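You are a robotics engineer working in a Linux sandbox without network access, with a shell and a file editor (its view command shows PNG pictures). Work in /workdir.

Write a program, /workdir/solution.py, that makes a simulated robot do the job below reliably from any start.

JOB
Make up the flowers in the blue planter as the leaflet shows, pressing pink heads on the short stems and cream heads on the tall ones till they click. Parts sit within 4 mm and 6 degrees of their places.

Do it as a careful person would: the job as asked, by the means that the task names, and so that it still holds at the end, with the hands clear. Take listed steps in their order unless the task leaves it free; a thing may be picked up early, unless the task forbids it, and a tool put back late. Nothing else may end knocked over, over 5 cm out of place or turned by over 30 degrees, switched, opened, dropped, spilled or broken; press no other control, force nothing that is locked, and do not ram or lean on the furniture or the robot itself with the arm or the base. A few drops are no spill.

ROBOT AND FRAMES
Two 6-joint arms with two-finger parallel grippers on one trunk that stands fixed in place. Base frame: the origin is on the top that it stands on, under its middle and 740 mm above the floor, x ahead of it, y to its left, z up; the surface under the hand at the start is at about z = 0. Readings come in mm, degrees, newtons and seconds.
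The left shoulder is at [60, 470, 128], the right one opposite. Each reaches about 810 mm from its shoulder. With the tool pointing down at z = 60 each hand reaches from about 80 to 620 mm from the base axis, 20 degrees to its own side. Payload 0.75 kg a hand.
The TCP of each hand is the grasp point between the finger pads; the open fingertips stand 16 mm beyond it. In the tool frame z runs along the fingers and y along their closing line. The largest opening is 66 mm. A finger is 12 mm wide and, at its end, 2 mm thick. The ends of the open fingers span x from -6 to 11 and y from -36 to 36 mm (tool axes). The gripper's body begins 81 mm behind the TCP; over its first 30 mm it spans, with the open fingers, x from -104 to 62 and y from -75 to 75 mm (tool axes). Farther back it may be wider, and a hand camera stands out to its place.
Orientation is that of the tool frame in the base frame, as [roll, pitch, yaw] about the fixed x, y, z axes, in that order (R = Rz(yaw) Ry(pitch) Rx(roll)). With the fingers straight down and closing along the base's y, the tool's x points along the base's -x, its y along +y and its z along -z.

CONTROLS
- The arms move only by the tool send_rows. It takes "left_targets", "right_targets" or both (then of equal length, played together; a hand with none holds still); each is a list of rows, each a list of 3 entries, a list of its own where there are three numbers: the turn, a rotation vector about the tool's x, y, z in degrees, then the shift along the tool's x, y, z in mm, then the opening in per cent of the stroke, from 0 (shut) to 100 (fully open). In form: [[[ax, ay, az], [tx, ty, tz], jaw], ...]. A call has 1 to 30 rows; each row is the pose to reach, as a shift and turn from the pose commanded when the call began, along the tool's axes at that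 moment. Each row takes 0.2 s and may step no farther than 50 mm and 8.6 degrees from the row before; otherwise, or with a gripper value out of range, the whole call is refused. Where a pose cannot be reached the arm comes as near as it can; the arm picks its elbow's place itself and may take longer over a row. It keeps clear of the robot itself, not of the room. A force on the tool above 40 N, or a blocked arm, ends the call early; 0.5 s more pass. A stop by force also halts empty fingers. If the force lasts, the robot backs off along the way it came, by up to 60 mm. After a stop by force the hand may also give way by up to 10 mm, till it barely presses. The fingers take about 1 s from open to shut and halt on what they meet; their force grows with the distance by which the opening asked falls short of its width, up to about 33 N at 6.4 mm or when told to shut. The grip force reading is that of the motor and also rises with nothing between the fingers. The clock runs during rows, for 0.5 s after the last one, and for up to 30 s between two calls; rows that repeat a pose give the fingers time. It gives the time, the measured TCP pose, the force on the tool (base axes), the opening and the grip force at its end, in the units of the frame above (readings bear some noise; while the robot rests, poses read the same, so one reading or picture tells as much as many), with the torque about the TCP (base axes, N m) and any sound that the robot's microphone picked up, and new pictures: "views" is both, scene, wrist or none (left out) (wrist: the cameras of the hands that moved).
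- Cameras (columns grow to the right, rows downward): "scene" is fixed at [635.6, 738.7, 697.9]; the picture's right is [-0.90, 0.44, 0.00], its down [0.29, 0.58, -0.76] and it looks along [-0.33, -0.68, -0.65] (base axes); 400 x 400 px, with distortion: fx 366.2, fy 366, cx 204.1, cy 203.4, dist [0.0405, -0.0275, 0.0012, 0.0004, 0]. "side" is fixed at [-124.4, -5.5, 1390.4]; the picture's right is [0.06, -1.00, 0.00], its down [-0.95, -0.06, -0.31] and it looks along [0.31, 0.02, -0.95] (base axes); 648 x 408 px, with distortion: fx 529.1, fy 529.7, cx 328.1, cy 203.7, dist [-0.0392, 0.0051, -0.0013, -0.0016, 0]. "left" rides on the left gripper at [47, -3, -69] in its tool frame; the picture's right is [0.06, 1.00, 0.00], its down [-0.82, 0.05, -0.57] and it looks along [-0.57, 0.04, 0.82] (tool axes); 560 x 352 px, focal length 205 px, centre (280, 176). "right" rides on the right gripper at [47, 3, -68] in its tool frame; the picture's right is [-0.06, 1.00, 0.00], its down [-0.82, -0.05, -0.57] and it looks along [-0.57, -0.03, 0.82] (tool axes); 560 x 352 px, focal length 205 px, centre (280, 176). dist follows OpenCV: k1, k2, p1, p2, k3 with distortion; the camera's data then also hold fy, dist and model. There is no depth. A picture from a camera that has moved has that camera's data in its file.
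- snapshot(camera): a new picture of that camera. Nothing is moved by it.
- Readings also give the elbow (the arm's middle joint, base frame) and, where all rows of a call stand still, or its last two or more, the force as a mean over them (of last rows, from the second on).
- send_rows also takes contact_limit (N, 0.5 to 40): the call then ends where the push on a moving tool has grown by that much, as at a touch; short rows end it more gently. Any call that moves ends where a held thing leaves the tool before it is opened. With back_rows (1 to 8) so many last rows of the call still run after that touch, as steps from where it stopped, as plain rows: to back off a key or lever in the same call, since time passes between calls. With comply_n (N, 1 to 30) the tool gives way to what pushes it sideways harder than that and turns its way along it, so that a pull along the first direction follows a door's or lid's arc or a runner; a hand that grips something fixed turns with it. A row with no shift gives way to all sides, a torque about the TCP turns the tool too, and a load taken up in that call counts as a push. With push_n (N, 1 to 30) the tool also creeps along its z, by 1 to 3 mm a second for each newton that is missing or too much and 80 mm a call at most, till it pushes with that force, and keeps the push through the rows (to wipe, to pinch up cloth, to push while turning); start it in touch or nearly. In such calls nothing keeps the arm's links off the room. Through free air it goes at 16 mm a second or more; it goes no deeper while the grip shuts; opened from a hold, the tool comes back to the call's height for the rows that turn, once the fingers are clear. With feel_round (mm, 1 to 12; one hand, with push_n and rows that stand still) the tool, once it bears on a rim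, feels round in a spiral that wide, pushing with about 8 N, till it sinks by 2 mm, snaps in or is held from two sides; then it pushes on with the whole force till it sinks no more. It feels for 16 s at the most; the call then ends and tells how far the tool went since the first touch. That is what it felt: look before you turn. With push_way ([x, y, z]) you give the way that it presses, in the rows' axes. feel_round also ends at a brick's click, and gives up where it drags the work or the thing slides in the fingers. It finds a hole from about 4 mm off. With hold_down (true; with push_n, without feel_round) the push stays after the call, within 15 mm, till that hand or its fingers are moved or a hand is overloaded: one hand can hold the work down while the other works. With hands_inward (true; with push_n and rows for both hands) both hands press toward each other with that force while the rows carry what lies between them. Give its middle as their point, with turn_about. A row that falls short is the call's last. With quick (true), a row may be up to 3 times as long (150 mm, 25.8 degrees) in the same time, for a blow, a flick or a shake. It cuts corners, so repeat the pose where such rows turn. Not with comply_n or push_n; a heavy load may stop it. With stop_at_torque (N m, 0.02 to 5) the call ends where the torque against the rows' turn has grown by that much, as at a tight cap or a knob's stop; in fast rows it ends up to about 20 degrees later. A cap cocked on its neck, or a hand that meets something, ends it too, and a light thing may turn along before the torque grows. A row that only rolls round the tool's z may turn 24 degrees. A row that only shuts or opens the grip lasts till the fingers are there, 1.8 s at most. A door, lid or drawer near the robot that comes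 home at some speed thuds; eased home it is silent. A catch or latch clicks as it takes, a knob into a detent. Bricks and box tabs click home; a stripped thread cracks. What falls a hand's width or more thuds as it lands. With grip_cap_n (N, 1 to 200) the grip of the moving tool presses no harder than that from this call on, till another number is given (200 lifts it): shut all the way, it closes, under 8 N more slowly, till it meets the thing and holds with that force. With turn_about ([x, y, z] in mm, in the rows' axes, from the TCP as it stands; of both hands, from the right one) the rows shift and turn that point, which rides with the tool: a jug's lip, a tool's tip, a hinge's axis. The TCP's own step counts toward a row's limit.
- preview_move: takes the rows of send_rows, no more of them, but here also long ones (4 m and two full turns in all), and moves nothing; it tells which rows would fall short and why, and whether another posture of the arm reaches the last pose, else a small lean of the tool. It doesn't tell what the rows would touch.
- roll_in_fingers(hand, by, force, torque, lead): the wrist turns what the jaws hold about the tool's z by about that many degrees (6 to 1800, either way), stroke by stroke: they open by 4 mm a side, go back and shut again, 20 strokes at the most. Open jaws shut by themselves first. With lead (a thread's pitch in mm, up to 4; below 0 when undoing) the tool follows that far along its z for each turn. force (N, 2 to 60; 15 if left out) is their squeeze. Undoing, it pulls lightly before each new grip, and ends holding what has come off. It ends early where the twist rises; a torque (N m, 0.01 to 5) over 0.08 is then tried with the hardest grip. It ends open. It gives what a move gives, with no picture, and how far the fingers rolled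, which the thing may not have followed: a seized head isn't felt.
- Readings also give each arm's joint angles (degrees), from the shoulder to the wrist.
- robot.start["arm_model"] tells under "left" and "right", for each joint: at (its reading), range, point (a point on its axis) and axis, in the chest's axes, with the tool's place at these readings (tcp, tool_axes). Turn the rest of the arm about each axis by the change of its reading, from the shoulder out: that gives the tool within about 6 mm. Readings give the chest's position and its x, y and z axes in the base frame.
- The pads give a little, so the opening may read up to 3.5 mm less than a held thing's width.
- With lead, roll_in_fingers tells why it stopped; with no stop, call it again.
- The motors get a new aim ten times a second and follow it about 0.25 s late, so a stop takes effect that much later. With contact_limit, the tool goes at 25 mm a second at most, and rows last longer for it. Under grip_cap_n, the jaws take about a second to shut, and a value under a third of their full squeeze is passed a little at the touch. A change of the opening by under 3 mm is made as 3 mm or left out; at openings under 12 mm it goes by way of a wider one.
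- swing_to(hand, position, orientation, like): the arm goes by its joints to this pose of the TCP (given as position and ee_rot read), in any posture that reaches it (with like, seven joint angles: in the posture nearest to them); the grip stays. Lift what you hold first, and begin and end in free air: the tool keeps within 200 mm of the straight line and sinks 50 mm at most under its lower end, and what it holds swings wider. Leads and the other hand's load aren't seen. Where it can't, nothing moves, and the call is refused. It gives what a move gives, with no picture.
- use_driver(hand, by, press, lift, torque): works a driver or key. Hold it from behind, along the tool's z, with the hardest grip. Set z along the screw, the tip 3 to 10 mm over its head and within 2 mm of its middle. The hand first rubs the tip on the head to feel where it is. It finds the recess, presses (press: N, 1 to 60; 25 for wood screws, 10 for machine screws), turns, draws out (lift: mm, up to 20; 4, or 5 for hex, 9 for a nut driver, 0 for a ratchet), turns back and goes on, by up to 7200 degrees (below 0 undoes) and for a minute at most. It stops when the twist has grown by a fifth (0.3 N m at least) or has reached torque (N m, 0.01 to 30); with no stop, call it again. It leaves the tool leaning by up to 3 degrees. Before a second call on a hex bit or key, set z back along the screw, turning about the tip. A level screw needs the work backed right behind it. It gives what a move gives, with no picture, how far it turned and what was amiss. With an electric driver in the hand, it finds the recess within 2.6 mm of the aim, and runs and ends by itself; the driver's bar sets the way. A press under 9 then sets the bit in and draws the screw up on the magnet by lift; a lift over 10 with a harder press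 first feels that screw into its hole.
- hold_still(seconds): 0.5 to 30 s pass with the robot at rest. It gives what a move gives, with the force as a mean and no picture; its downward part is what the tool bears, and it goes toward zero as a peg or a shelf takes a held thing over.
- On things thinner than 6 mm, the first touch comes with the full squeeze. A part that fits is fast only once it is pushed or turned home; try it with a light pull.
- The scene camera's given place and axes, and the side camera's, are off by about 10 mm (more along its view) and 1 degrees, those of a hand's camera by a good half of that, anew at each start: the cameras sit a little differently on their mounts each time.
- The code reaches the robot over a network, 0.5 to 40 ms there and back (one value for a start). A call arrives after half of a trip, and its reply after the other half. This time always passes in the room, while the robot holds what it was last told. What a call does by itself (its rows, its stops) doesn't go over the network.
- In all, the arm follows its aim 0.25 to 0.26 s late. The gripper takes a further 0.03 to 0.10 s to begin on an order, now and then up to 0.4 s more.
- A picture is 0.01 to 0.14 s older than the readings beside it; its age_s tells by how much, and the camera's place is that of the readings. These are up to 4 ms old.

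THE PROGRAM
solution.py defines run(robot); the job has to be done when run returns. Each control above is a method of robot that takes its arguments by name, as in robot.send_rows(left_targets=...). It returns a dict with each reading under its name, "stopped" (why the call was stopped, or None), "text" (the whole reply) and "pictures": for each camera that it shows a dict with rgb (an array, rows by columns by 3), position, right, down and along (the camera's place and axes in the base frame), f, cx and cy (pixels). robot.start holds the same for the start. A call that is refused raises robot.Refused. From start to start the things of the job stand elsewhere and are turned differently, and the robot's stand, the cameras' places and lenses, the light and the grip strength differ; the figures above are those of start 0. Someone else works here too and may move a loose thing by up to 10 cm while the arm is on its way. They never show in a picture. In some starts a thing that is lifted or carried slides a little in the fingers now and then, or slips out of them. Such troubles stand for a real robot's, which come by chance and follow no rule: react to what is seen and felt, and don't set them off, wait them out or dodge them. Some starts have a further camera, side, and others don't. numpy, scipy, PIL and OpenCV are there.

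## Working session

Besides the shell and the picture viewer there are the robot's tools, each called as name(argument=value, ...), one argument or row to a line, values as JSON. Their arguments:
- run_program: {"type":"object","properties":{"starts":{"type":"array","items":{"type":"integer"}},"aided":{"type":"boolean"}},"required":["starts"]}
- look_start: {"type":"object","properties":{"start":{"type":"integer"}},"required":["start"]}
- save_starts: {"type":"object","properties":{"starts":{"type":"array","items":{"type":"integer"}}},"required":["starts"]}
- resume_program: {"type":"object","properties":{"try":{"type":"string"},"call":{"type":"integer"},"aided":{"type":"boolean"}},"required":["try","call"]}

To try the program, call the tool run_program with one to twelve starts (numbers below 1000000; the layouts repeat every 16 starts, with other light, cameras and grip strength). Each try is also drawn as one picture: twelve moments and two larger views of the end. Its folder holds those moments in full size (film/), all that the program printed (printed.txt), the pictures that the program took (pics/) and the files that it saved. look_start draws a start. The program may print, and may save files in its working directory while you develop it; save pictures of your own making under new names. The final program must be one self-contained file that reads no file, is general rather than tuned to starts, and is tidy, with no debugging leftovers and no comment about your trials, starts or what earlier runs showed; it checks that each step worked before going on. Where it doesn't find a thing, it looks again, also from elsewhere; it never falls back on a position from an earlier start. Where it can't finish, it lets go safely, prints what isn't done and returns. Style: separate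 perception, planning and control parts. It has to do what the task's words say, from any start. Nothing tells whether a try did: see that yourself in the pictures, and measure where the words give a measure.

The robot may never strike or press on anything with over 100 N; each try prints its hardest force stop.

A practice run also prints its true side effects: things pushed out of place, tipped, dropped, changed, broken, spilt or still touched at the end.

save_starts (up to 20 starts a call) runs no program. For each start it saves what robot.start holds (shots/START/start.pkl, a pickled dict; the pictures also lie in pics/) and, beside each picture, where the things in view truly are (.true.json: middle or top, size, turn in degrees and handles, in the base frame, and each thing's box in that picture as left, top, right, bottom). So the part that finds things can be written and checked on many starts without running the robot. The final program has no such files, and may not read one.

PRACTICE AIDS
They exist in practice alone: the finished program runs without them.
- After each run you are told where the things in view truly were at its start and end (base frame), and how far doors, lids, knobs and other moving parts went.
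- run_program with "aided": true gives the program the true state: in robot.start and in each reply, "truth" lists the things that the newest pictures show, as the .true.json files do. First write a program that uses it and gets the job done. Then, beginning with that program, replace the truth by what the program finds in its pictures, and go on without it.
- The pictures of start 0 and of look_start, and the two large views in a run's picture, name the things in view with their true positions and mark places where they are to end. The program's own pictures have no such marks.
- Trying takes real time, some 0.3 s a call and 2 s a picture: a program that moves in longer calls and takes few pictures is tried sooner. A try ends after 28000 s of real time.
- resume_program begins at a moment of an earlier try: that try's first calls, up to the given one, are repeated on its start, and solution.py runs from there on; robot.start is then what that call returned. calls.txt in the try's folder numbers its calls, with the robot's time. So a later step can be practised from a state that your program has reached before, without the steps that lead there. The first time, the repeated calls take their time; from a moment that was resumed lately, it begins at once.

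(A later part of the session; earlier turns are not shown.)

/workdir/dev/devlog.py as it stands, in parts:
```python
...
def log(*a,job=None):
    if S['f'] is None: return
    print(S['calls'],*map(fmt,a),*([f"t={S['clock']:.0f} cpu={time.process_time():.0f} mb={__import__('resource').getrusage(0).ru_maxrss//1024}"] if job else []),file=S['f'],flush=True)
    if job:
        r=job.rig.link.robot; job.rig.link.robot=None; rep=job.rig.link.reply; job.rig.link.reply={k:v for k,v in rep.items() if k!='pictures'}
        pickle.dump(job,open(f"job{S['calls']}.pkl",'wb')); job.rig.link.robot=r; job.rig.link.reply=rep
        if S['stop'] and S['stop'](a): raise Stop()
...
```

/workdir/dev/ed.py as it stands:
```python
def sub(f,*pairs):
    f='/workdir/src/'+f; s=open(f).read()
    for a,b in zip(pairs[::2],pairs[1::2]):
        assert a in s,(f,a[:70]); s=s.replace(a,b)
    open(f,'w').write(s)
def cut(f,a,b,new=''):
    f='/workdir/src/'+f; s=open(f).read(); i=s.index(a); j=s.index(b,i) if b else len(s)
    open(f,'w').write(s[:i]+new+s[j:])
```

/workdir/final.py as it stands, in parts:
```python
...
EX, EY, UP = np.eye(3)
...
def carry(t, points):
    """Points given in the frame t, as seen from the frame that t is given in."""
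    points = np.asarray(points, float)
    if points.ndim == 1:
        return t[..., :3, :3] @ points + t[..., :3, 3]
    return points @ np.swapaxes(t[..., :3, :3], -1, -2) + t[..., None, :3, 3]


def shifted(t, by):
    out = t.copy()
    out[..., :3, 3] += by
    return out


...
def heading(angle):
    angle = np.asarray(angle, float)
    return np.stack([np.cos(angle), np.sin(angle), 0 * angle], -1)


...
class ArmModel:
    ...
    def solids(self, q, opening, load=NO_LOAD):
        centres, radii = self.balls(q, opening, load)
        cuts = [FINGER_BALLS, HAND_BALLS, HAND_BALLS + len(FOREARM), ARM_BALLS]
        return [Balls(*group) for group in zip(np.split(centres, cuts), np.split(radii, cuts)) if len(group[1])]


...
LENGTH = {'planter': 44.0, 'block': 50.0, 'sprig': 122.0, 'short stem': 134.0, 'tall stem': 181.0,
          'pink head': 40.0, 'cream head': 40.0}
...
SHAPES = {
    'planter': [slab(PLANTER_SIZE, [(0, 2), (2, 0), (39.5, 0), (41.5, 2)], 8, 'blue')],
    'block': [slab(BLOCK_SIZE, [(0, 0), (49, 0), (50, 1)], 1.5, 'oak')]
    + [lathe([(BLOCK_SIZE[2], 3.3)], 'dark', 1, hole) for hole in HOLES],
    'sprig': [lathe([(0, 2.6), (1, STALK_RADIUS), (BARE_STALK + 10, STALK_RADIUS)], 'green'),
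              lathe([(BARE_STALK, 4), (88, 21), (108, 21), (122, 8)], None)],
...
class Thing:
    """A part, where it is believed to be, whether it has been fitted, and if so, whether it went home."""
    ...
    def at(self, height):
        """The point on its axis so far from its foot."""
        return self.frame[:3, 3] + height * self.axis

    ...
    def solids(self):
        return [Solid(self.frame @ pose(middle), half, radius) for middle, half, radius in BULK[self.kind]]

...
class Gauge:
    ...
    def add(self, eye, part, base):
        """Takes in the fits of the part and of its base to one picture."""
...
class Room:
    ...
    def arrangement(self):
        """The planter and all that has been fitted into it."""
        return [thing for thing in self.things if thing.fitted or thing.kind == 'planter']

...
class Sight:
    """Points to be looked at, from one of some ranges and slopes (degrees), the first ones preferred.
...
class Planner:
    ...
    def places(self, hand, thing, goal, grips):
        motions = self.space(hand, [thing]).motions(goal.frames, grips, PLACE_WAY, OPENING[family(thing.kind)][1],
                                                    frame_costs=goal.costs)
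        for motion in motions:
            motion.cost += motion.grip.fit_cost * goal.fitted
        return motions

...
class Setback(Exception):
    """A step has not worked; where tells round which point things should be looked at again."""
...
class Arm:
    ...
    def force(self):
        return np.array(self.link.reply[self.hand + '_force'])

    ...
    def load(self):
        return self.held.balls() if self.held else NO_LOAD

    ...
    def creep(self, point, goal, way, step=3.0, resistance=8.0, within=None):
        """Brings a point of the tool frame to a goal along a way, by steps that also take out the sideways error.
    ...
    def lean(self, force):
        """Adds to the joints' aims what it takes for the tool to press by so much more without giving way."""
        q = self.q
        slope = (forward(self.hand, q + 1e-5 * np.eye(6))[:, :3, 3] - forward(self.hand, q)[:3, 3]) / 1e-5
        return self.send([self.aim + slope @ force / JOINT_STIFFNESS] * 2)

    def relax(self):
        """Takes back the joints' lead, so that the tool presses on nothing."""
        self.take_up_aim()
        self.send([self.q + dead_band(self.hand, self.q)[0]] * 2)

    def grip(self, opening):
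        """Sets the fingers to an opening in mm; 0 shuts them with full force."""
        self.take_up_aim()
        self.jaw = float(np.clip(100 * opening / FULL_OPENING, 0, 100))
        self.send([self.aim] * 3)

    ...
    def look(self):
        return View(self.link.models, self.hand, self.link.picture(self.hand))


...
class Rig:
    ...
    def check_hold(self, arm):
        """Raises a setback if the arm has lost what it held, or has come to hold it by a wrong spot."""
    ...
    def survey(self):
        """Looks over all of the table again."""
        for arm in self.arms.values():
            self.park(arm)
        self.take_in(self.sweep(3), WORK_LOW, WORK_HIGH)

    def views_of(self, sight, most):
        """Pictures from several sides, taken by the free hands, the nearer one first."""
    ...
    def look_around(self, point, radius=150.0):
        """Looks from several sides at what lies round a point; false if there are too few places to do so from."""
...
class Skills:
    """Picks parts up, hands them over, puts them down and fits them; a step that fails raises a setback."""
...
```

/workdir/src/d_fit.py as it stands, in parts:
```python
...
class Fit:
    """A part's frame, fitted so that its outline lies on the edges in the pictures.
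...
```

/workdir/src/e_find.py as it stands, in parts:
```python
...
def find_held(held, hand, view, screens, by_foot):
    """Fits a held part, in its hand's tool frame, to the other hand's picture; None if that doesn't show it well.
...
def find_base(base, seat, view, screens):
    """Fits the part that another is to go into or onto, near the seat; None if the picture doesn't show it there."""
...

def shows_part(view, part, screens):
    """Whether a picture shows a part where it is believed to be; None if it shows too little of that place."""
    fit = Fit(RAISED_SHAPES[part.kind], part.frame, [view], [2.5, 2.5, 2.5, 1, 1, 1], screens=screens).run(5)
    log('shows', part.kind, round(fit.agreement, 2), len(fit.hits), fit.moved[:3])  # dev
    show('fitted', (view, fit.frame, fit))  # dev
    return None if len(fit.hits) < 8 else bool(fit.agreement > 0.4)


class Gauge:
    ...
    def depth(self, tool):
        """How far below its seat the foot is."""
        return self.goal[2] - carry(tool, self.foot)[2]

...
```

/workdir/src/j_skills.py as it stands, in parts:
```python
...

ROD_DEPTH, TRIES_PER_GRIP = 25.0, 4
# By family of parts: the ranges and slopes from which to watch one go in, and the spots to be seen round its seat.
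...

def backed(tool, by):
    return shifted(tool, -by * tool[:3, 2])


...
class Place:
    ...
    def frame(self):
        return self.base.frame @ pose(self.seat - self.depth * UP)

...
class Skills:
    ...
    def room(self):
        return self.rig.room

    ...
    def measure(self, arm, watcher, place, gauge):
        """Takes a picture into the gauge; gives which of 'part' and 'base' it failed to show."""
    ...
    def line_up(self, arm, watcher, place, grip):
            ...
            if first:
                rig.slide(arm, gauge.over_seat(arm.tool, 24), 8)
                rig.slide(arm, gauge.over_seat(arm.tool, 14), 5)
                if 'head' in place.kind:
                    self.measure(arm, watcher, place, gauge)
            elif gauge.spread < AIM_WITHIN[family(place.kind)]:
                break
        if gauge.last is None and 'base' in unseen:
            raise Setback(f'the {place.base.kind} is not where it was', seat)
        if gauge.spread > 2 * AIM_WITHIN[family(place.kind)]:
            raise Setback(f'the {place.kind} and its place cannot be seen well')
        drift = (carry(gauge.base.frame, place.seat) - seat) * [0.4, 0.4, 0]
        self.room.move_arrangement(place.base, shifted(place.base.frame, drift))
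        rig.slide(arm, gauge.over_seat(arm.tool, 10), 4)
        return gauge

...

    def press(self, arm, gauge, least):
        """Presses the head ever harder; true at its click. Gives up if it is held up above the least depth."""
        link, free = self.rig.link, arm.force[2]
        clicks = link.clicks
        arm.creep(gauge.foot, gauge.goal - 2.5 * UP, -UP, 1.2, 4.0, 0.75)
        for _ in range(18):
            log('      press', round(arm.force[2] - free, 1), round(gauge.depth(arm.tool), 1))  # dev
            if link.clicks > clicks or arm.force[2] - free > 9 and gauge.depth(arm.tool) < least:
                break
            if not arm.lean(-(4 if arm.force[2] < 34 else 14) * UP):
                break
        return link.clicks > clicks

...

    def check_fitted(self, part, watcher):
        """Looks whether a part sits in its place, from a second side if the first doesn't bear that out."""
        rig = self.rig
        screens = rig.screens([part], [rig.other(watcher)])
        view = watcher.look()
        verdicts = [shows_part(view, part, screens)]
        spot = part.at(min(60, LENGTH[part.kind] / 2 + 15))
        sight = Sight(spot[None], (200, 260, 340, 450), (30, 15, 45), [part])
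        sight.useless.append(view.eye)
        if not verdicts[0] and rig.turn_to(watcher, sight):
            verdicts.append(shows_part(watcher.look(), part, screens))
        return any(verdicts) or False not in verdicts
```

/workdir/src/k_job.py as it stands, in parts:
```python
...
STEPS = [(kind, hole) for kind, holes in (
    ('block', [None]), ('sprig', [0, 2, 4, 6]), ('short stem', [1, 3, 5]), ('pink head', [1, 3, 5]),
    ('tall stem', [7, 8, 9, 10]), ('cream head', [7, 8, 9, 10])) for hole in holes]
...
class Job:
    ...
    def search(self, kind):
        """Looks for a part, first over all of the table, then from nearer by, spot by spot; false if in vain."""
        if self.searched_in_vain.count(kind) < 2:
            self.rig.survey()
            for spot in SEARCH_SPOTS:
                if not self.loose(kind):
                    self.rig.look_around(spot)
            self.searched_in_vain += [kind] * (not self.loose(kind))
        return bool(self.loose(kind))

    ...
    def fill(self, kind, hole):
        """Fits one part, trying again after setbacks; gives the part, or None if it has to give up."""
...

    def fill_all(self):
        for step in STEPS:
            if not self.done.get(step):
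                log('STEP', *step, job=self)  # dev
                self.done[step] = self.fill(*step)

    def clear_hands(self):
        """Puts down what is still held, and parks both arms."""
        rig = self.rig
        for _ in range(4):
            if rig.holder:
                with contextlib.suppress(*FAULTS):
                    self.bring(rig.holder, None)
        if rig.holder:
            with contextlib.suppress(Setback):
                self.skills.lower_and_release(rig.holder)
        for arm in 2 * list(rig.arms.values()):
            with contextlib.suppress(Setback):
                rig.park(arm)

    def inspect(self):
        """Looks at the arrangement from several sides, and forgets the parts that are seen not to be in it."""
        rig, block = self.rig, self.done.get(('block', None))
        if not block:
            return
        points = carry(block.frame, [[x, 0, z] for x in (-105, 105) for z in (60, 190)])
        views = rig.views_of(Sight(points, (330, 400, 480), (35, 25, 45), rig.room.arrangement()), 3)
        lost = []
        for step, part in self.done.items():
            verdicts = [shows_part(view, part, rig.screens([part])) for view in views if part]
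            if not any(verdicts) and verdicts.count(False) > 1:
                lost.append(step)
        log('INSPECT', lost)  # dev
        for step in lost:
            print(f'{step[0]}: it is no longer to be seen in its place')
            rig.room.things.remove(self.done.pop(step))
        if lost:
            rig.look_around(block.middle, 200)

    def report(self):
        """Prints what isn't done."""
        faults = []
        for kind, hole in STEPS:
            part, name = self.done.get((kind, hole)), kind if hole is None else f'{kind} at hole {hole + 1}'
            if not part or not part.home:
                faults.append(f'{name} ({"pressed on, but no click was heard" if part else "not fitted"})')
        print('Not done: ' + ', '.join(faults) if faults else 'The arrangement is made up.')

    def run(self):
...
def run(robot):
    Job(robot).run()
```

```bash
cd /workdir/runs && sed -n 1395,1545p 039*5009/out.txt | cut -c1-200; cat 039*5009/printed.txt | tail -5
```

```text
1343       creep [ 0.5 -0.4 -5.7] [-1.5  3.7 -1.3]
1344       creep [-0.4  1.2 -6.2] [-1.5  1.8  1.4]
1345       creep [-0.3  2.  -5.8] [ 1.  -0.6  2.1]
1346       creep [-0.2  1.6 -4.7] [ 0.  -0.4  2.6]
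1347       creep [ 0.21  0.67 -1.01] [ 0.3 -1.7  2.1]
1348       creep [0.11 0.5  0.99] [ 1.8 -1.3  1.6]
1349 gauge [0.8 102 0.99] [0.98 60 0.97]
1349    goal [233.9  74.5 185.9] change [ 0.    0.05 -0.24] sd 0.53 tilt [0.3 1.9]
1349       creep [ 0.1  0.5 -6.3] [ 1.8 -1.3  1.6]
1350       creep [ 0.5  0.2 -4.5] [ 0.4 -2.2  2.7]
1351       creep [ 0.5  0.2 -4.3] [ 0.7 -2.1  2. ]
1352       creep [ 0.4  0.5 -4.1] [ 0.6 -2.2  1.8]
1353       creep [ 0.1  0.2 -2.6] [ 0.9 -2.8  4.2]
1354       creep [-0.1  0.2 -2.5] [ 0.4 -2.   3.7]
1355       creep [-0.3  1.3 -1.9] [ 0.6 -1.6  6.5]
1356       creep [-0.4  1.2 -1.8] [ 1.3 -2.4  4.9]
1357       creep [-0.9  0.5 -1.1] [ 0.8 -3.8  7.7]
1358       creep [-1.3  0.5 -1. ] [ 1.3 -3.7  8.5]
1359       creep [-0.89 -0.5  -0.82] [ 0.3 -4.5  8.6]
1360       creep [-0.8  -0.8  -0.82] [ 1.  -4.2  8.6]
1361       creep [-0.7 -1.3 -0.7] [ 2.1 -3.6  9.6]
1362       creep [ 0.3  -0.95 -0.94] [ 1.  -1.   6.3]
1363       creep [ 0.3  -0.85 -0.94] [ 1.  -0.3  5.7]
1364       creep [ 0.4 -0.8 -1. ] [0.2 0.5 3.8]
1365       creep [ 0.4 -0.8 -1. ] [-0.2 -0.2  4.3]
1366       creep [ 0.5 -0.7 -1. ] [-0.4  3.4  2.5]
1367       creep [ 0.5 -0.6 -1.1] [-1.5  2.1  2.2]
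1368       creep [ 0.5 -0.4 -1.1] [-0.2  3.3  3.5]
1369       creep [ 0.28  0.47 -0.87] [-0.6  2.9  4.1]
1370       creep [ 0.2  1.  -0.9] [-0.3  0.2  3.5]
1371       creep [-0.   1.1 -1. ] [ 0.4 -0.4  5.3]
1372       creep [-0.   1.4 -0.9] [-0.2 -0.7  6.7]
1373       creep [-0.5  1.6 -0.6] [ 1.2 -4.2 11.2]
1374       creep [-0.32  0.97 -0.55] [ 0.5 -3.6 11.4]
1375       creep [-0.63  0.57 -0.65] [ 0.2 -4.  11.2]
1376       creep [-0.64  0.37 -0.65] [ 1.3 -3.4 11.4]
1377       creep [-0.54  0.24 -0.68] [ 1.1 -3.7 12.2]
1378       creep [-0.69  0.25 -0.62] [ 1.7 -3.3 13.3]
1381 SAMPLE half 1.67
1382       creep [  1.   -4.9 -15.7] [ 0.7 -3.3  0.5]
1383       creep [  0.9  -4.9 -15.8] [-0.9  0.4 -2. ]
1384       creep [  0.9  -3.8 -17.9] [-1.4  1.9 -3.2]
1385       creep [  0.4  -2.9 -20.2] [-1.1  3.4 -2. ]
1386       creep [  0.1  -0.9 -21.9] [ 0.   3.9 -1.8]
1387       creep [ -0.1  -0.2 -22.2] [-1.4  2.8 -0.4]
1388       creep [ -0.6   1.1 -22.5] [0.1 1.2 0.6]
1389       creep [ -0.6   0.9 -20.7] [ 0.1 -0.4  2. ]
1390       creep [ -0.5   1.  -17.7] [1.1 0.1 0.7]
1391       creep [ -0.2   0.7 -16.4] [ 0.5 -1.7  1.7]
1392       creep [  0.2   0.6 -14.3] [ 1.2 -1.3  1.8]
1393       creep [  0.3   0.4 -11.9] [ 0.7 -0.7  1.6]
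1394       creep [ 0.4 -0.2 -9.2] [ 0.8 -0.9  2.4]
1395       creep [ 0.5  0.1 -7.8] [ 0.6 -0.7  1.7]
1396       creep [ 0.2  0.5 -6.8] [ 0.2 -0.7  2. ]
1397       creep [ 0.6  0.1 -3.5] [ 1.3 -1.   1. ]
1398       creep [ 0.7  0.  -1.9] [ 0.  -0.8  1.1]
1399       creep [ 0.48 -0.04 -0.01] [ 0.3 -0.5  2.7]
1400 gauge [0.81 102 0.55] None
1400       creep [ 0.5 -0.  -7. ] [ 0.3 -0.5  2.7]
1401       creep [ 0.3  0.1 -6.7] [-0.3 -1.4  0.5]
1402       creep [ 0.2  0.7 -5.9] [-0.6 -0.5  2.2]
1403       creep [ 0.4 -0.2 -3.2] [ 0.6 -1.4  2.5]
1404       creep [ 0.2 -0.1 -3.2] [-0.4 -0.1  2.2]
1405       creep [-0.3 -0.4 -1.6] [-0.2 -1.5  2.2]
1406       creep [-0.3 -0.4 -1.4] [ 1. -2.  2.]
1407       creep [-0.5 -0.1 -1.1] [ 0.3 -1.   2.1]
1408       creep [-0.77  0.14 -0.75] [-0.4 -0.9  3. ]
1409       creep [-1.    0.38 -0.77] [-0.3 -0.9  4.1]
1410       creep [-1.6  1.1 -0.7] [ 0.1 -0.6  6.2]
1411       creep [-2.1  1.2 -0.5] [ 1.4 -3.4  9.6]
1411       press 6.9 2
1412       press 5.6 2
1413       press 11.6 2.3
1414       press 15.9 2.5
1415       press 17.3 2.7
1416       press 22.7 3.1
1417       press 26.5 3.7
1418       press 29.3 3.8
1419       press 32.4 3.7
1420    ! send_rows {'stopped': 'stopped in row 2 (left hand): the force on the tool passed its limit at 44 N (the readings are from after the stop); the commanded pose is now the measured one'}
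1425 gauge [0.83 100 0.6] None
1426       creep [  2.3  -3.  -15.7] [ 2.  -5.1  1.1]
1427       creep [  2.4  -3.  -15.9] [-0.7 -0.3 -1.3]
1428       creep [  2.5  -2.8 -16.1] [-1.2  0.6 -2.5]
1429       creep [  1.3  -1.3 -19.3] [-1.3  3.6 -2.2]
1430       creep [ -0.5  -1.4 -20.1] [-0.9  3.2 -1.9]
1431       creep [ -0.6  -1.1 -20.8] [-1.3  3.7 -2.7]
1432       creep [ -0.6  -0.7 -21.8] [-2.5  4.6 -2.2]
1433       creep [ -0.6  -0.5 -22. ] [-2.   2.1 -1.3]
1434       creep [ -0.1  -0.  -22.2] [-1.1  4.  -0.5]
1435       creep [ -0.    0.1 -22.3] [ 0.   1.7 -0.5]
1436       creep [ -0.1   0.8 -22.6] [-0.6  1.4  2. ]
1437       creep [ -0.2   1.1 -22.5] [-0.1 -1.3  1.7]
1438       creep [ -0.2   1.2 -22.3] [ 0.6 -0.3  2.8]
1439       creep [ -0.    0.1 -19.8] [ 1.1 -2.7  2.3]
1440       creep [  0.2   0.4 -18.5] [ 0.6 -1.9  1.6]
1441       creep [  0.1   0.7 -17.5] [ 0.9 -1.4  2. ]
1442       creep [  0.1   0.6 -17.1] [ 1.6 -2.   1.1]
1443       creep [  0.3   0.3 -15.5] [ 1.  -3.1  2. ]
1444       creep [  0.3   0.2 -14.8] [ 0.9 -1.2  2.1]
1445       creep [  0.7  -0.2 -12.7] [ 0.2 -2.4  2.2]
1446       creep [  0.7  -0.3 -12.5] [ 0.9 -1.1  1.4]
1447       creep [  0.6   0.1 -12.3] [ 0.  -1.7  2.3]
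1448       creep [  0.2  -0.2 -11.9] [ 0.4 -2.1  2.1]
1449       creep [ -0.1   0.1 -11.4] [-0.5 -1.7  1.7]
1450       creep [-0.  -0.  -9.3] [ 0.2 -1.2  1.3]
1451       creep [-0.1  0.2 -8.9] [-0.3 -1.8  1.3]
1452       creep [-0.   0.4 -8.4] [ 0.2 -1.4  1.6]
1453       creep [-0.7  0.3 -7.4] [-0.3 -1.9  2.5]
1454       creep [-0.5 -0.3 -5.9] [ 1.  -1.7  2. ]
1455       creep [-0.5 -0.4 -5.7] [ 1.1 -1.2  2.6]
1456       creep [-0.7 -0.6 -4.2] [ 0.8 -1.2  0.8]
1457       creep [-0.7 -0.7 -4. ] [ 1.  -1.1  1.6]
1458       creep [-0.5 -0.6 -3.9] [-0.6  0.5  0.7]
1459       creep [-0.4 -0.5 -3.8] [-0.6  1.2  1.1]
1460       creep [ 0.1 -0.2 -3.9] [0.5 0.4 0.6]
1461       creep [ 0.3  0.5 -3.9] [-0.7 -0.4  1.4]
1462       creep [ 0.3  0.4 -1.9] [ 0.  -0.8  1.5]
1463       creep [ 0.29  0.21 -0.47] [ 0.1 -1.4  1.3]
1463       press 3 2
1464       press 5.2 3.6
1465       press 10.3 3.8
1466       press 13 3.8
1467       press 14.5 3.9
1468       press 21.7 4
1469       press 22.9 4.2
1470       press 26 4.3
1471       press 32.3 4.3
1472       press 34.2 4.7
1473       press 37.1 4.8
1474    ! send_rows {'stopped': 'stopped in row 2 (left hand): the force on the tool passed its limit at 44 N (the readings are from after the stop); the commanded pose is now the measured one'}
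1479 shows cream head 0.63 128 [0.6 2.2 1.8]
1479 STEP cream head 10 t=2087 cpu=124 mb=443
1479 PICK cream head [270. 424.  22.] left 0.2 5.8 handover 
1479 move right [[44 34 86 105 87 124] [46 9 75 105 90 120] [-15 -30 100 0 90 0]]
1481    off [-0.05 -0.48  0.58  0.05  0.31  0.14]
1481 move left [[-73 -11 89 19 70 138] [-10 -22 139 -1 64 92]]
1482    off [ 0.01 -0.4   0.16 -0.25 -0.02  0.31]
1483 confirm cream head 0.81 118 [-0.4 -1.7  1. ] [6.2 1.  0. ]
1486 confirm cream head 0.81 135 [ 0.2 -1.4  0. ] [ 4.2  1.4 -0. ]
1488 confirm cream head 0.87 159 [ 0.29 -0.37  0.29] [0.9 1.9 0. ]
1488       creep [-0.5  0.2 -8.3] [-0.1 -0.3  2.8]
1489       creep [-0.1  0.2 -5.9] [0.5 0.1 2.7]
1490       creep [-0.4  0.3 -2.3] [ 0.6 -0.9  2.9]
1491       creep [ 0.5  -0.07 -0.14] [-0.6 -1.4  2.7]
1492 closed 41.3 32.5 [-14.7  -0.6 -14.6] [0.69 0.02 0.73]
1493 HOLD cream head left 5.8 handover 
1493 move left [[-22 -26 118 -47 62 81] [-37 7 97 -97 54 51]]
1495    off [ 0.13 -0.34  0.16  0.29 -0.18 -0.19]
1496 move right [[62 -20 109 -120 42 -19] [67 3 118 -156 45 -32]]
1498    off [ 0.32 -0.45  0.18  0.55  0.15 -0.4 ]
cream head: (injected miss)
cream head: (injected miss)
cream head: (injected miss)
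cream head: (injected miss)
Not done: cream head at hole 10 (pressed on, but no click was heard)
```

```bash
cd /workdir && cat src/f_room.py; grep -n "to_body\|def body\|self.body" -A3 src/g_plan.py | head -70
```

```text
from e_find import *
# ======================================================================================
# Perception: what else is in the room
# ======================================================================================

WORK_LOW, WORK_HIGH = np.array([-60.0, -600, 0]), np.array([800.0, 830, 200])
CELL = 5.0
PLAN = lattice([-300, -950, 0], [950, 950, 0], CELL)[:, :, 0]
CLUTTER_HEIGHT, SAFE_HEIGHT = 35.0, 270.0


class Footprint:
    """All that lies over some cells of the plan, up to a height."""

    def __init__(self, cells, height):
        outside, inside = ndimage.distance_transform_edt(~cells), ndimage.distance_transform_edt(cells)
        self.apart = CELL * (outside - inside + cells - 0.5)
        self.low, self.high = np.full(3, -np.inf), np.array([np.inf, np.inf, height])

    def distance(self, points):
        cell = np.clip((points[:, :2] - PLAN[0, 0, :2]) / CELL + 0.5, 0, np.array(self.apart.shape) - 1).astype(int)
        out = np.c_[self.apart[cell[:, 0], cell[:, 1]], points[:, 2] - self.high[2]]
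        return norm(np.maximum(out, 0)) + np.minimum(out.max(-1), 0)


def cells_round(points, margin):
    """The cells of the plan within a margin of the points' convex hull."""
    mask = np.ones(PLAN.shape[:2], np.uint8)
    corners = np.round((points[:, :2] - PLAN[0, 0, :2]) / CELL).astype(np.int32)
    cv2.fillConvexPoly(mask, cv2.convexHull(np.ascontiguousarray(corners[:, ::-1])), 0)
    return cv2.distanceTransform(mask, cv2.DIST_L2, 5) * CELL <= margin


def bare_table(views):
    """The cells of the plan that look like the table in most pictures."""
    seen = []
    for view in views:
        pixels = view.project(PLAN)[0]
        tint = sample(cv2.GaussianBlur(np.dstack(tints(view)), (0, 0), 1), pixels) / np.float32([0.2, 0.045, 0.09])
        seen.append(np.where(sample(open_mask(view), pixels)[..., None] > 0, tint, np.inf).astype(np.float16))
        view.cache.pop('tints')
    seen = np.sort(seen, 0)
    count = np.isfinite(seen).sum(0, keepdims=True)
    usual = np.nan_to_num(np.take_along_axis(seen, count // 2 * (count > 1), 0)[0].astype(float), posinf=99)
    x, y = (PLAN[..., 0] - 300) / 500, PLAN[..., 1] / 850
    terms = np.stack([x ** i * y ** j for i in range(4) for j in range(4 - i)], -1)
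    core = np.hypot(x, y) < 0.6
    bare = core & (norm(usual) < 1.3)
    for _ in range(6):
        shading = terms @ np.linalg.lstsq(terms[bare], usual[bare], rcond=None)[0]
        labels = ndimage.label(ndimage.binary_opening(norm(usual - shading) < 1, np.ones((3, 3))))[0]
        bare = np.isin(labels, labels[core & (labels > 0)])
    return bare


def feature_cloud(views):
    """Points in space for all features that two pictures agree on."""
    points = []
    for a, b in itertools.combinations(views, 2):
        pairs = match(a, b)
        rays = np.stack([a.rays(features(a)[0][pairs[:, 0]]), b.rays(features(b)[0][pairs[:, 1]])], 1)
        eyes = np.broadcast_to([a.eye, b.eye], rays.shape)
        met = meet(eyes, rays)
        sharp = (rays[:, 0] * rays[:, 1]).sum(1) < np.cos(8 * DEG)
        points.append(met[sharp & (norm(unit(met[:, None] - eyes) - rays).max(1) < 0.003)])
    return np.vstack(points)


def largest_cluster(points, gap):
    near = cKDTree(points).query_pairs(gap, output_type='ndarray')
    labels = connected_components(coo_matrix((np.ones(len(near)), near.T), (len(points),) * 2))[1]
    return labels == np.bincount(labels).argmax()


def find_sheets(cloud):
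    """Solids for the printed sheets that stand on the table, each folded like a tent."""
    points = np.unique(np.round(cloud[(cloud[:, 2] > 60) & (cloud[:, 2] < 400)] / 5), axis=0) * 5
    chance, sheets = np.random.default_rng(0), []
    while len(points) > 40:
        first = chance.integers(len(points), size=400)
        near = cKDTree(points).query(points[first], 40)[1]
        a, b, c = points[first], points[near[:, 25]], points[near[:, 39]]
        normals = unit(np.cross(b - a, c - a))
        on_plane = (np.abs(normals @ points.T - (normals * a).sum(1)[:, None]) < 6) & (norm(normals) > 0.5)[:, None]
        members = np.flatnonzero(on_plane[on_plane.sum(1).argmax()])
        for _ in range(3):
            members = members[largest_cluster(points[members], 50)]
            middle = points[members].mean(0)
            normal = np.linalg.svd(points[members] - middle, full_matrices=False)[2][-1]
            face, members = points[members], np.flatnonzero(np.abs((points - middle) @ normal) < 6)
        if len(face) < 40:
            break
        level = unit(np.cross(UP, normal))
        axes = np.c_[level, np.cross(normal, level), normal]
        local = (face - middle) @ axes
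        low, high = local.min(0) * [1, 1, 0.5] - [20, 100, 0], local.max(0) * [1, 1, 0.5] + [20, 20, 0]
        front = pose(middle + axes @ (low + high) / 2, axes)
        ridge = pose(middle + high[1] * axes[:, 1] + (low + high)[0] / 2 * level)
        back = ridge @ pose(rotation=axis_turn(2, np.pi)) @ inverse(ridge) @ front
        sheets += [Solid(frame, (high - low) / 2) for frame in (front, back)]
        points = points[clearance(sheets, points, 30) > 25]
    return sheets


def find_rack(stems, was):
    """The frame of the rack in which upright stems stand, as near as may be to where it was; None if unclear."""
    feet = np.array([stem.at(25) * [1, 1, 0] for stem in stems])
    best, best_score = None, min(len(stems), 6) - 0.5 if was is not None else 5.5
    for a, b in itertools.combinations(range(len(stems)), 2):
        for hole_a, hole_b in itertools.product(RACK_HOLES[stems[a].kind], RACK_HOLES[stems[b].kind]):
            axes = axis_turn(2, bearing(feet[b] - feet[a]) - bearing(hole_b - hole_a))
            frame = pose((feet[a] + feet[b] - axes @ (hole_a + hole_b)) / 2, axes)
            misses = np.array([norm(carry(frame, RACK_HOLES[stem.kind]) - foot).min()
                               for stem, foot in zip(stems, feet)])
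            score = (misses < 6).sum() - np.minimum(misses, 6).mean() / 100
            if was is not None:
                score -= np.dot(pose_gap(frame, was), [1e-3, 0.1])
            if score > best_score:
                best, best_score = frame, score
    return best


class Room:
    """The parts, and everything else that the arms have to keep clear of."""

    # The robot's own post, which leans back, with its foot and its head, and the plates under the arms.
    TRUNK = [Solid(pose([-78, 0, 310], axis_turn(1, -18 * DEG)), [0, 0, 270], 26),
             Solid(pose([0, 0, 20]), [0, 0, 35], 47), Solid(pose([-125, 0, 650]), [45, 20, 50], 30),
             *(Solid(pose(shoulder(hand) * [1, 1, 0]), [78, 78, 8], 14) for hand in SIDE)]

    def __init__(self, views):
        self.things, self.rack, self.clutter, self.unknown = [], None, None, None
        self.sheets = find_sheets(feature_cloud(views))
        self.covered = ndimage.binary_opening(~bare_table(views), np.ones((7, 7)))

    def may_hold_part(self, points):
        return (clearance(self.sheets, points, 20) > 12) & (norm(points[:, :2]) > 50)

    def mark_out(self):
        """Tells the parts from the clutter, and the work area round them from the unknown beyond it."""
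        racked = [thing for thing in self.things if 'stem' in thing.kind and thing.axis[2] > 0.9 and not thing.fitted]
        rack = find_rack(racked, self.rack)
        if rack is not None:
            self.rack = rack
            self.covered &= ~cells_round(carry(rack, RACK_SIZE * lattice([-0.5] * 3, [0.5] * 3, 1).reshape(-1, 3)), 20)
        for thing in self.things:
            if thing not in racked:
                self.covered &= ~cells_round(thing.corners, 15)
        self.covered = ndimage.binary_opening(self.covered, np.ones((6, 6)))
        if racked and rack is None:
            self.covered |= cells_round(np.array([thing.at(0) for thing in racked]), 28)
        corners = np.vstack([thing.corners for thing in self.things] + [[shoulder(hand) for hand in SIDE]])
        known = cells_round(corners, 190) & (PLAN[..., 0] < max(corners[:, 0].max() + 35, 620)) | (PLAN[..., 0] < 300)
        self.clutter, self.unknown = Footprint(self.covered, CLUTTER_HEIGHT), Footprint(~known, SAFE_HEIGHT)

    def solids(self, skip=()):
        """Everything but the table and the clutter."""
        rack = [] if self.rack is None else [Solid(shifted(self.rack, RACK_SIZE * UP / 2), RACK_SIZE / 2)]
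        return (self.TRUNK + self.sheets + rack + [self.unknown]
                + [solid for thing in self.things if thing not in skip for solid in thing.solids()])

    def of_kind(self, kind):
        return [thing for thing in self.things if thing.kind == kind]

    def arrangement(self):
        """The planter and all that has been fitted into it."""
        return [thing for thing in self.things if thing.fitted or thing.kind == 'planter']

    def move_arrangement(self, thing, frame):
        """Moves the whole arrangement so that one of its parts gets this frame."""
        change = frame @ np.linalg.inv(thing.frame)
        for member in self.arrangement():
            member.frame = change @ member.frame

    def take_in(self, views, low, high, in_hand=()):
        """Finds anew the loose parts whose middles lie in a box of space; in_hand names the kinds that are held."""
        def inside(thing):
            return np.all((thing.middle[:2] > low[:2]) & (thing.middle[:2] < high[:2]))

        evidence = Evidence(views)
        seated = any(block.fitted for block in self.of_kind('block'))
        for kind in ('block',) if seated else ('planter', 'block'):
            known = self.of_kind(kind)
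            if kind in in_hand or known and not inside(known[0]):
                continue
            found = find_box(evidence, kind, low - 150, high + 150, seated)
            if found and known and known[0] in self.arrangement():
                self.move_arrangement(known[0], laid_level(found.frame, known[0].frame))
            elif found or kind == 'block' and not seated:
                self.things = [thing for thing in self.things if thing not in known] + [found] * bool(found)
        self.things = [thing for thing in self.things
                       if thing.fitted or thing.kind in ('planter', 'block') or not inside(thing)]
        for thing in self.things:
            if thing.kind not in ('planter', 'block'):
                evidence.explain(thing)
        for found in find_small_parts(evidence, low, high, self.may_hold_part):
            if not any(found.same_as(thing) for thing in self.things):
                self.things.append(found)


def laid_level(frame, like):
    """The frame, level and at the height of another, and turned half round if that is more like it."""
    angle = bearing(like[:3, 0]) + wrap(bearing(frame[:3, 0]) - bearing(like[:3, 0]), np.pi)
    return pose([*frame[:2, 3], like[2, 3]], axis_turn(2, angle))
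104:        self.body = room.TRUNK[:3] + [Solid(pose(shoulder(model.hand) * [1, 1, 0] + 70 * UP), [0, 0, 70], 88)]
105-
106-    def gaps(self, q, opening, load=NO_LOAD):
107-        """The centres of the arm's balls, and their gaps to what is solid and to the clutter."""
--
119:        to_body = clearance(self.body, as_read, 80) - radii[:HAND_BALLS] - 13
120:        hard[..., :HAND_BALLS] = np.minimum(hard[..., :HAND_BALLS], 2.5 * to_body)
121-        return centres, hard, soft - radii
122-
123-    def costs(self, tools, opening, now=None, keep_off=0.0, haste=0.4):
```

```bash
cd /workdir && cp -r src bak/src_v2 && cd dev && python - <<'EOF'
from ed import *
sub('e_find.py','''def shows_part(view, part, screens):''','''def comes_along(stem, head, view, screens):
    """Whether a stem has come up with a head that was lifted: the gap is green, and the tip is not in its place."""
    top = LENGTH[stem.kind] * UP
    tip = carry(stem.frame, top)
    hanging = Fit(SHAPES[stem.kind], shifted(stem.frame, head.at(3) - tip), [view], [1.5, 1.5, 1, 0.1, 0.1, 0.1], top,
                  above=tip[2] + 2, screens=head.solids()).run(3)
    standing = find_base(stem, top, view, screens + head.solids())
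    log('comes along?', hanging.agreement, len(hanging.hits), standing and standing.frame[2, 3] - stem.frame[2, 3], 'gap', (head.at(0) - tip)[2])  # dev
    return hanging.agreement > 0.5 and (standing is None or abs(standing.frame[2, 3] - stem.frame[2, 3]) > 2.5)


def shows_part(view, part, screens):''')
cut('j_skills.py','    def press(self, arm, gauge, least):','    def check_fitted','''    def press(self, arm, gauge, least=-np.inf):
        """Presses the head ever harder; true at its click. Gives up if it is held up above the least depth."""
        link, free = self.rig.link, arm.force[2]
        clicks = link.clicks
        arm.creep(gauge.foot, gauge.goal - 2.5 * UP, -UP, 1.2, 4.0, 0.75)
        for _ in range(18):
            log('      press', round(arm.force[2] - free, 1), round(gauge.depth(arm.tool), 1))  # dev
            if link.clicks > clicks or arm.force[2] - free > 9 and gauge.depth(arm.tool) < least:
                break
            if not arm.lean(-(4 if arm.force[2] < 34 else 14) * UP):
                break
        return link.clicks > clicks

    def has_caught(self, arm, watcher, place, gauge):
        """Lifts the head a little and looks whether it has caught on its stem; if so, lowers it again."""
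        arm.relax()
        arm.creep(gauge.foot, carry(arm.tool, gauge.foot) + 17 * UP, UP, 4.0)
        view, screens = watcher.look(), self.rig.screens([place.base], [arm])
        self.rig.check_hold(arm)
        part = find_held(gauge.part, arm.hand, view, screens + gauge.base.solids(), True) or gauge.part
        caught = comes_along(gauge.base, Thing(place.kind, arm.tool @ part.frame), view, screens)
        if caught:
            arm.creep(gauge.foot, gauge.goal + 3 * UP, -UP, 3.0)
        return caught

    @staticmethod
    def loosen(arm):
        """Opens the fingers for a moment, so that a head that sits askew on its stem can right itself."""
        arm.relax()
        arm.grip(arm.opening + 8)
        arm.relax()
        arm.grip(0)

    def press_head(self, arm, watcher, place, gauge):
        """Presses the head onto its stem; true if it clicked, false if it is on but did not."""
        arm.creep(gauge.foot, gauge.goal + 4.5 * UP, -UP, 2.0)
        self.measure(arm, watcher, place, gauge)
        clicked = self.press(arm, gauge, PEG_ENTERED)
        if not clicked:
            before = gauge.depth(arm.tool)
            arm.relax()
            if gauge.depth(arm.tool) > before + 1.5:
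                clicked = self.press(arm, gauge, PEG_ENTERED)
        if not clicked:
            if not self.has_caught(arm, watcher, place, gauge):
                raise Setback(f'the {place.kind} missed its stem')
            clicked = self.press(arm, gauge)
        for _ in range(3):
            if not clicked:
                self.loosen(arm)
                self.rig.check_hold(arm)
                clicked = self.press(arm, gauge)
        arm.relax()
        return clicked

''')
sub('j_skills.py','ROD_DEPTH, TRIES_PER_GRIP = 25.0, 4','ROD_DEPTH, PEG_ENTERED, TRIES_PER_GRIP = 25.0, 1.0, 4',
'''def backed(tool, by):''','''class Astray(Setback):
    """What a part was to go into or onto is not where it was."""


def backed(tool, by):''',
'''raise Setback(f'the {place.base.kind} is not where it was', seat)''','''raise Astray(f'the {place.base.kind} is not where it was', seat)''')
sub('k_job.py','''            rig.survey()
        return True
''','''            rig.survey()
        if isinstance(setback, Astray):
            self.inspect()
        return True
''')
cut('k_job.py','    def fill_all(self):','    def clear_hands','''    def fill_all(self):
        """Always goes on with the first step that isn't done, till each is done or has failed twice."""
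        failed = []
        while True:
            step = next((step for step in STEPS if not self.done.get(step) and failed.count(step) < 2), None)
            if step is None:
                return
            log('STEP', *step, job=self)  # dev
            self.done[step] = self.fill(*step)
            failed += [step] * (not self.done[step])

''')
cut('k_job.py','    def inspect(self):','    def report','''    def come_undone(self, block):
        """The steps whose parts are seen, from several sides, not to be in their places."""
        rig, undone = self.rig, []
        points = carry(block.frame, [[x, 0, z] for x in (-105, 105) for z in (60, 190)])
        views = rig.views_of(Sight(points, (330, 400, 480), (35, 25, 45), rig.room.arrangement()), 3)
        for step, part in self.done.items():
            verdicts = [shows_part(view, part, rig.screens([part])) for view in views if part]
            if not any(verdicts) and verdicts.count(False) > 1:
                undone.append(step)
        log('INSPECT', len(views), undone)  # dev
        return undone

    def inspect(self):
        """Forgets the parts that are not in the arrangement, even after its own place has been found anew."""
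        block = self.done.get(('block', None))
        if not block or not self.come_undone(block):
            return
        self.rig.look_around(block.middle, 200)
        undone = self.come_undone(block)
        for step in undone:
            print(f'{step[0]}: it is no longer to be seen in its place')
            self.rig.room.things.remove(self.done.pop(step))
        if undone:
            self.rig.look_around(block.middle, 200)

''')
EOF
sed -n 1,60p build.py; cat sm.sh
```

```text
"""build.py [dev|final]: writes solution.py (dev stub or the self-contained program)"""
import sys,glob,re
mode=sys.argv[1] if len(sys.argv)>1 else 'final'
if mode=='dev':
    extra=sys.argv[2] if len(sys.argv)>2 else ''
    open('/workdir/solution.py','w').write("import os,sys; os.environ['OMP_NUM_THREADS']='1'; sys.path[:0]=['/workdir/src','/workdir/dev']\nimport devlog\ndef run(robot): devlog.main(robot"+(', '+extra if extra else '')+")\n")
else:
    parts=[]
    for f in sorted(glob.glob('/workdir/src/[a-z]_*.py')):
        L=[l for l in open(f).read().split('\n') if not re.match(r'from [a-z]_\w+ import \*',l) and not l.endswith('# dev')]
        parts.append('\n'.join(L).strip('\n'))
    head=open('/workdir/src/header.txt').read()
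    out=head+'\n\n\n'.join(parts)+'\n'
    open('/workdir/final.py','w').write(out)
    if mode=='final': open('/workdir/solution.py','w').write(out)
    print(len(out.split('\n')),'lines; longest',max(map(len,out.split('\n'))))
#!/bin/bash
# summary of runs: sm.sh 028
for d in /workdir/runs/$1_start*; do echo "== $(basename $d) $(tail -1 $d/calls.txt 2>/dev/null)"; grep -E "SETBACK|CRASH|Error|missed|feeling|TRUTH|END|handover$|handover |relay|! .*(stopped|reach)" $d/out.txt | grep -v "^[0-9]* handover [0-9]\|PICK" | cut -c1-${2:-170}; done
```

```bash
cd /workdir/dev && cat > t60.py <<'EOF'
import pickle,numpy as np
f=open('/workdir/runs/039_start5009/log.pkl','rb')
while True:
    try: n,name,k,d=pickle.load(f)
    except EOFError: break
    if 1417<=n<=1424 or 1471<=n<=1479: print(n,name,d.get('left_position'),d.get('left_ee_rot'),d.get('left_force'),d.get('left_width'),d.get('left_finger_force'))
EOF
python t60.py
```

```text
1417 send_rows [231.2, 88.7, 212.6] [179.2, -25.4, -42.2] [2.2, -4.4, 29.2] 40.8 32.7
1418 send_rows [231.1, 88.9, 212.5] [179.2, -25.4, -42.2] [-0.2, -2.3, 32.0] 40.8 32.2
1419 send_rows [230.4, 88.9, 212.6] [179.0, -25.3, -42.1] [-0.7, -0.8, 35.1] 40.8 32.6
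1420 send_rows [229.9, 89.7, 212.2] [179.1, -25.0, -42.3] [-0.7, 1.6, 3.0] 40.8 31.9
1421 swing_to [230.0, 90.0, 212.3] [179.2, -25.0, -42.3] [0.0, 1.2, 1.9] 40.8 32.5
1422 send_rows [229.9, 90.2, 212.4] [179.3, -24.9, -42.3] [0.7, 0.5, 0.1] 40.8 32.5
1423 send_rows [229.6, 90.2, 212.5] [179.3, -24.9, -42.3] [0.7, -2.1, 0.1] 40.8 32.3
1424 send_rows [229.2, 91.3, 228.4] [179.5, -24.5, -42.1] [-0.2, -0.3, -1.7] 40.8 32.8
1471 send_rows [229.7, 89.5, 212.0] [178.4, -25.4, -41.9] [-0.6, -0.1, 30.6] 40.8 31.7
1472 send_rows [229.1, 89.8, 211.6] [178.5, -25.2, -41.8] [-0.8, 0.9, 32.5] 40.8 32.2
1473 send_rows [228.9, 89.9, 211.5] [178.5, -25.2, -41.8] [-0.3, 0.9, 35.4] 40.8 33.1
1474 send_rows [228.4, 90.3, 211.4] [178.4, -24.9, -41.8] [-0.8, 1.1, 5.4] 40.8 32.3
1475 swing_to [228.4, 90.5, 211.6] [178.5, -24.9, -41.8] [-0.1, 0.0, 0.6] 40.8 32.6
1476 send_rows [228.4, 90.8, 211.6] [178.5, -24.8, -41.8] [0.6, 1.0, -0.3] 40.8 32.2
1477 send_rows [229.1, 91.0, 211.9] [178.7, -24.9, -41.9] [0.1, -2.1, -0.1] 52.0 0.0
1478 send_rows [213.1, 108.0, 255.6] [178.7, -24.7, -42.0] [0.3, -0.8, -2.8] 52.0 0.0
1479 snapshot None None None None None
```

```bash
cd /workdir/dev && cat >> devlog.py <<'EOF'
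def jam(job):
    """weak presses, misses and pulled-out stems on purpose"""
    import j_skills
    from j_skills import UP,heading,Skills
    R=np.random.default_rng(2); press,caught,head=Skills.press,Skills.has_caught,Skills.press_head
    todo=['weak2','pull','miss','weak3','pull','miss','weak2']; seen=set(); now=dict(mode=None,left=0)
    def press_head(self,arm,watcher,place,gauge):
        key=tuple(np.round(np.linalg.solve(job.done[('block',None)].frame,place.frame)[:2,3]/12)); now['mode']=None
        if key not in seen and todo:
            seen.add(key); now['mode']=todo.pop(0); now['left']={'weak2':2,'weak3':3,'pull':9,'miss':1}[now['mode']]; log('SETBACK (injected)',now['mode'])
        return head(self,arm,watcher,place,gauge)
    def weak(self,arm,gauge,least=-np.inf):
        if not now['mode'] or now['left']<=0: return press(self,arm,gauge,least)
        now['left']-=1
        if now['mode']=='miss':
            gauge.goal=gauge.goal+R.uniform(2,3.5)*heading(R.uniform(0,7)); return press(self,arm,gauge,least)
        free=arm.force[2]; clicks=self.rig.link.clicks
        arm.creep(gauge.foot,gauge.goal-2.5*UP,-UP,1.2,4.0,0.75)
        for _ in range(4):
            if arm.force[2]-free>8: break
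            arm.lean(-4*UP)
        log('   weak press',gauge.depth(arm.tool)); return self.rig.link.clicks>clicks
    def has_caught(self,arm,watcher,place,gauge):
        if now['mode']=='pull':
            arm.relax(); return False
        r=caught(self,arm,watcher,place,gauge); log('SETBACK (info) caught',r); return r
    Skills.press,Skills.has_caught,Skills.press_head=weak,has_caught,press_head
EOF
cd /workdir && python dev/build.py check && python -m pyflakes final.py 2>/dev/null; python dev/build.py dev "patch=devlog.jam"; cat solution.py
```

```text
2844 lines; longest 120
import os,sys; os.environ['OMP_NUM_THREADS']='1'; sys.path[:0]=['/workdir/src','/workdir/dev']
import devlog
def run(robot): devlog.main(robot, patch=devlog.jam)
```

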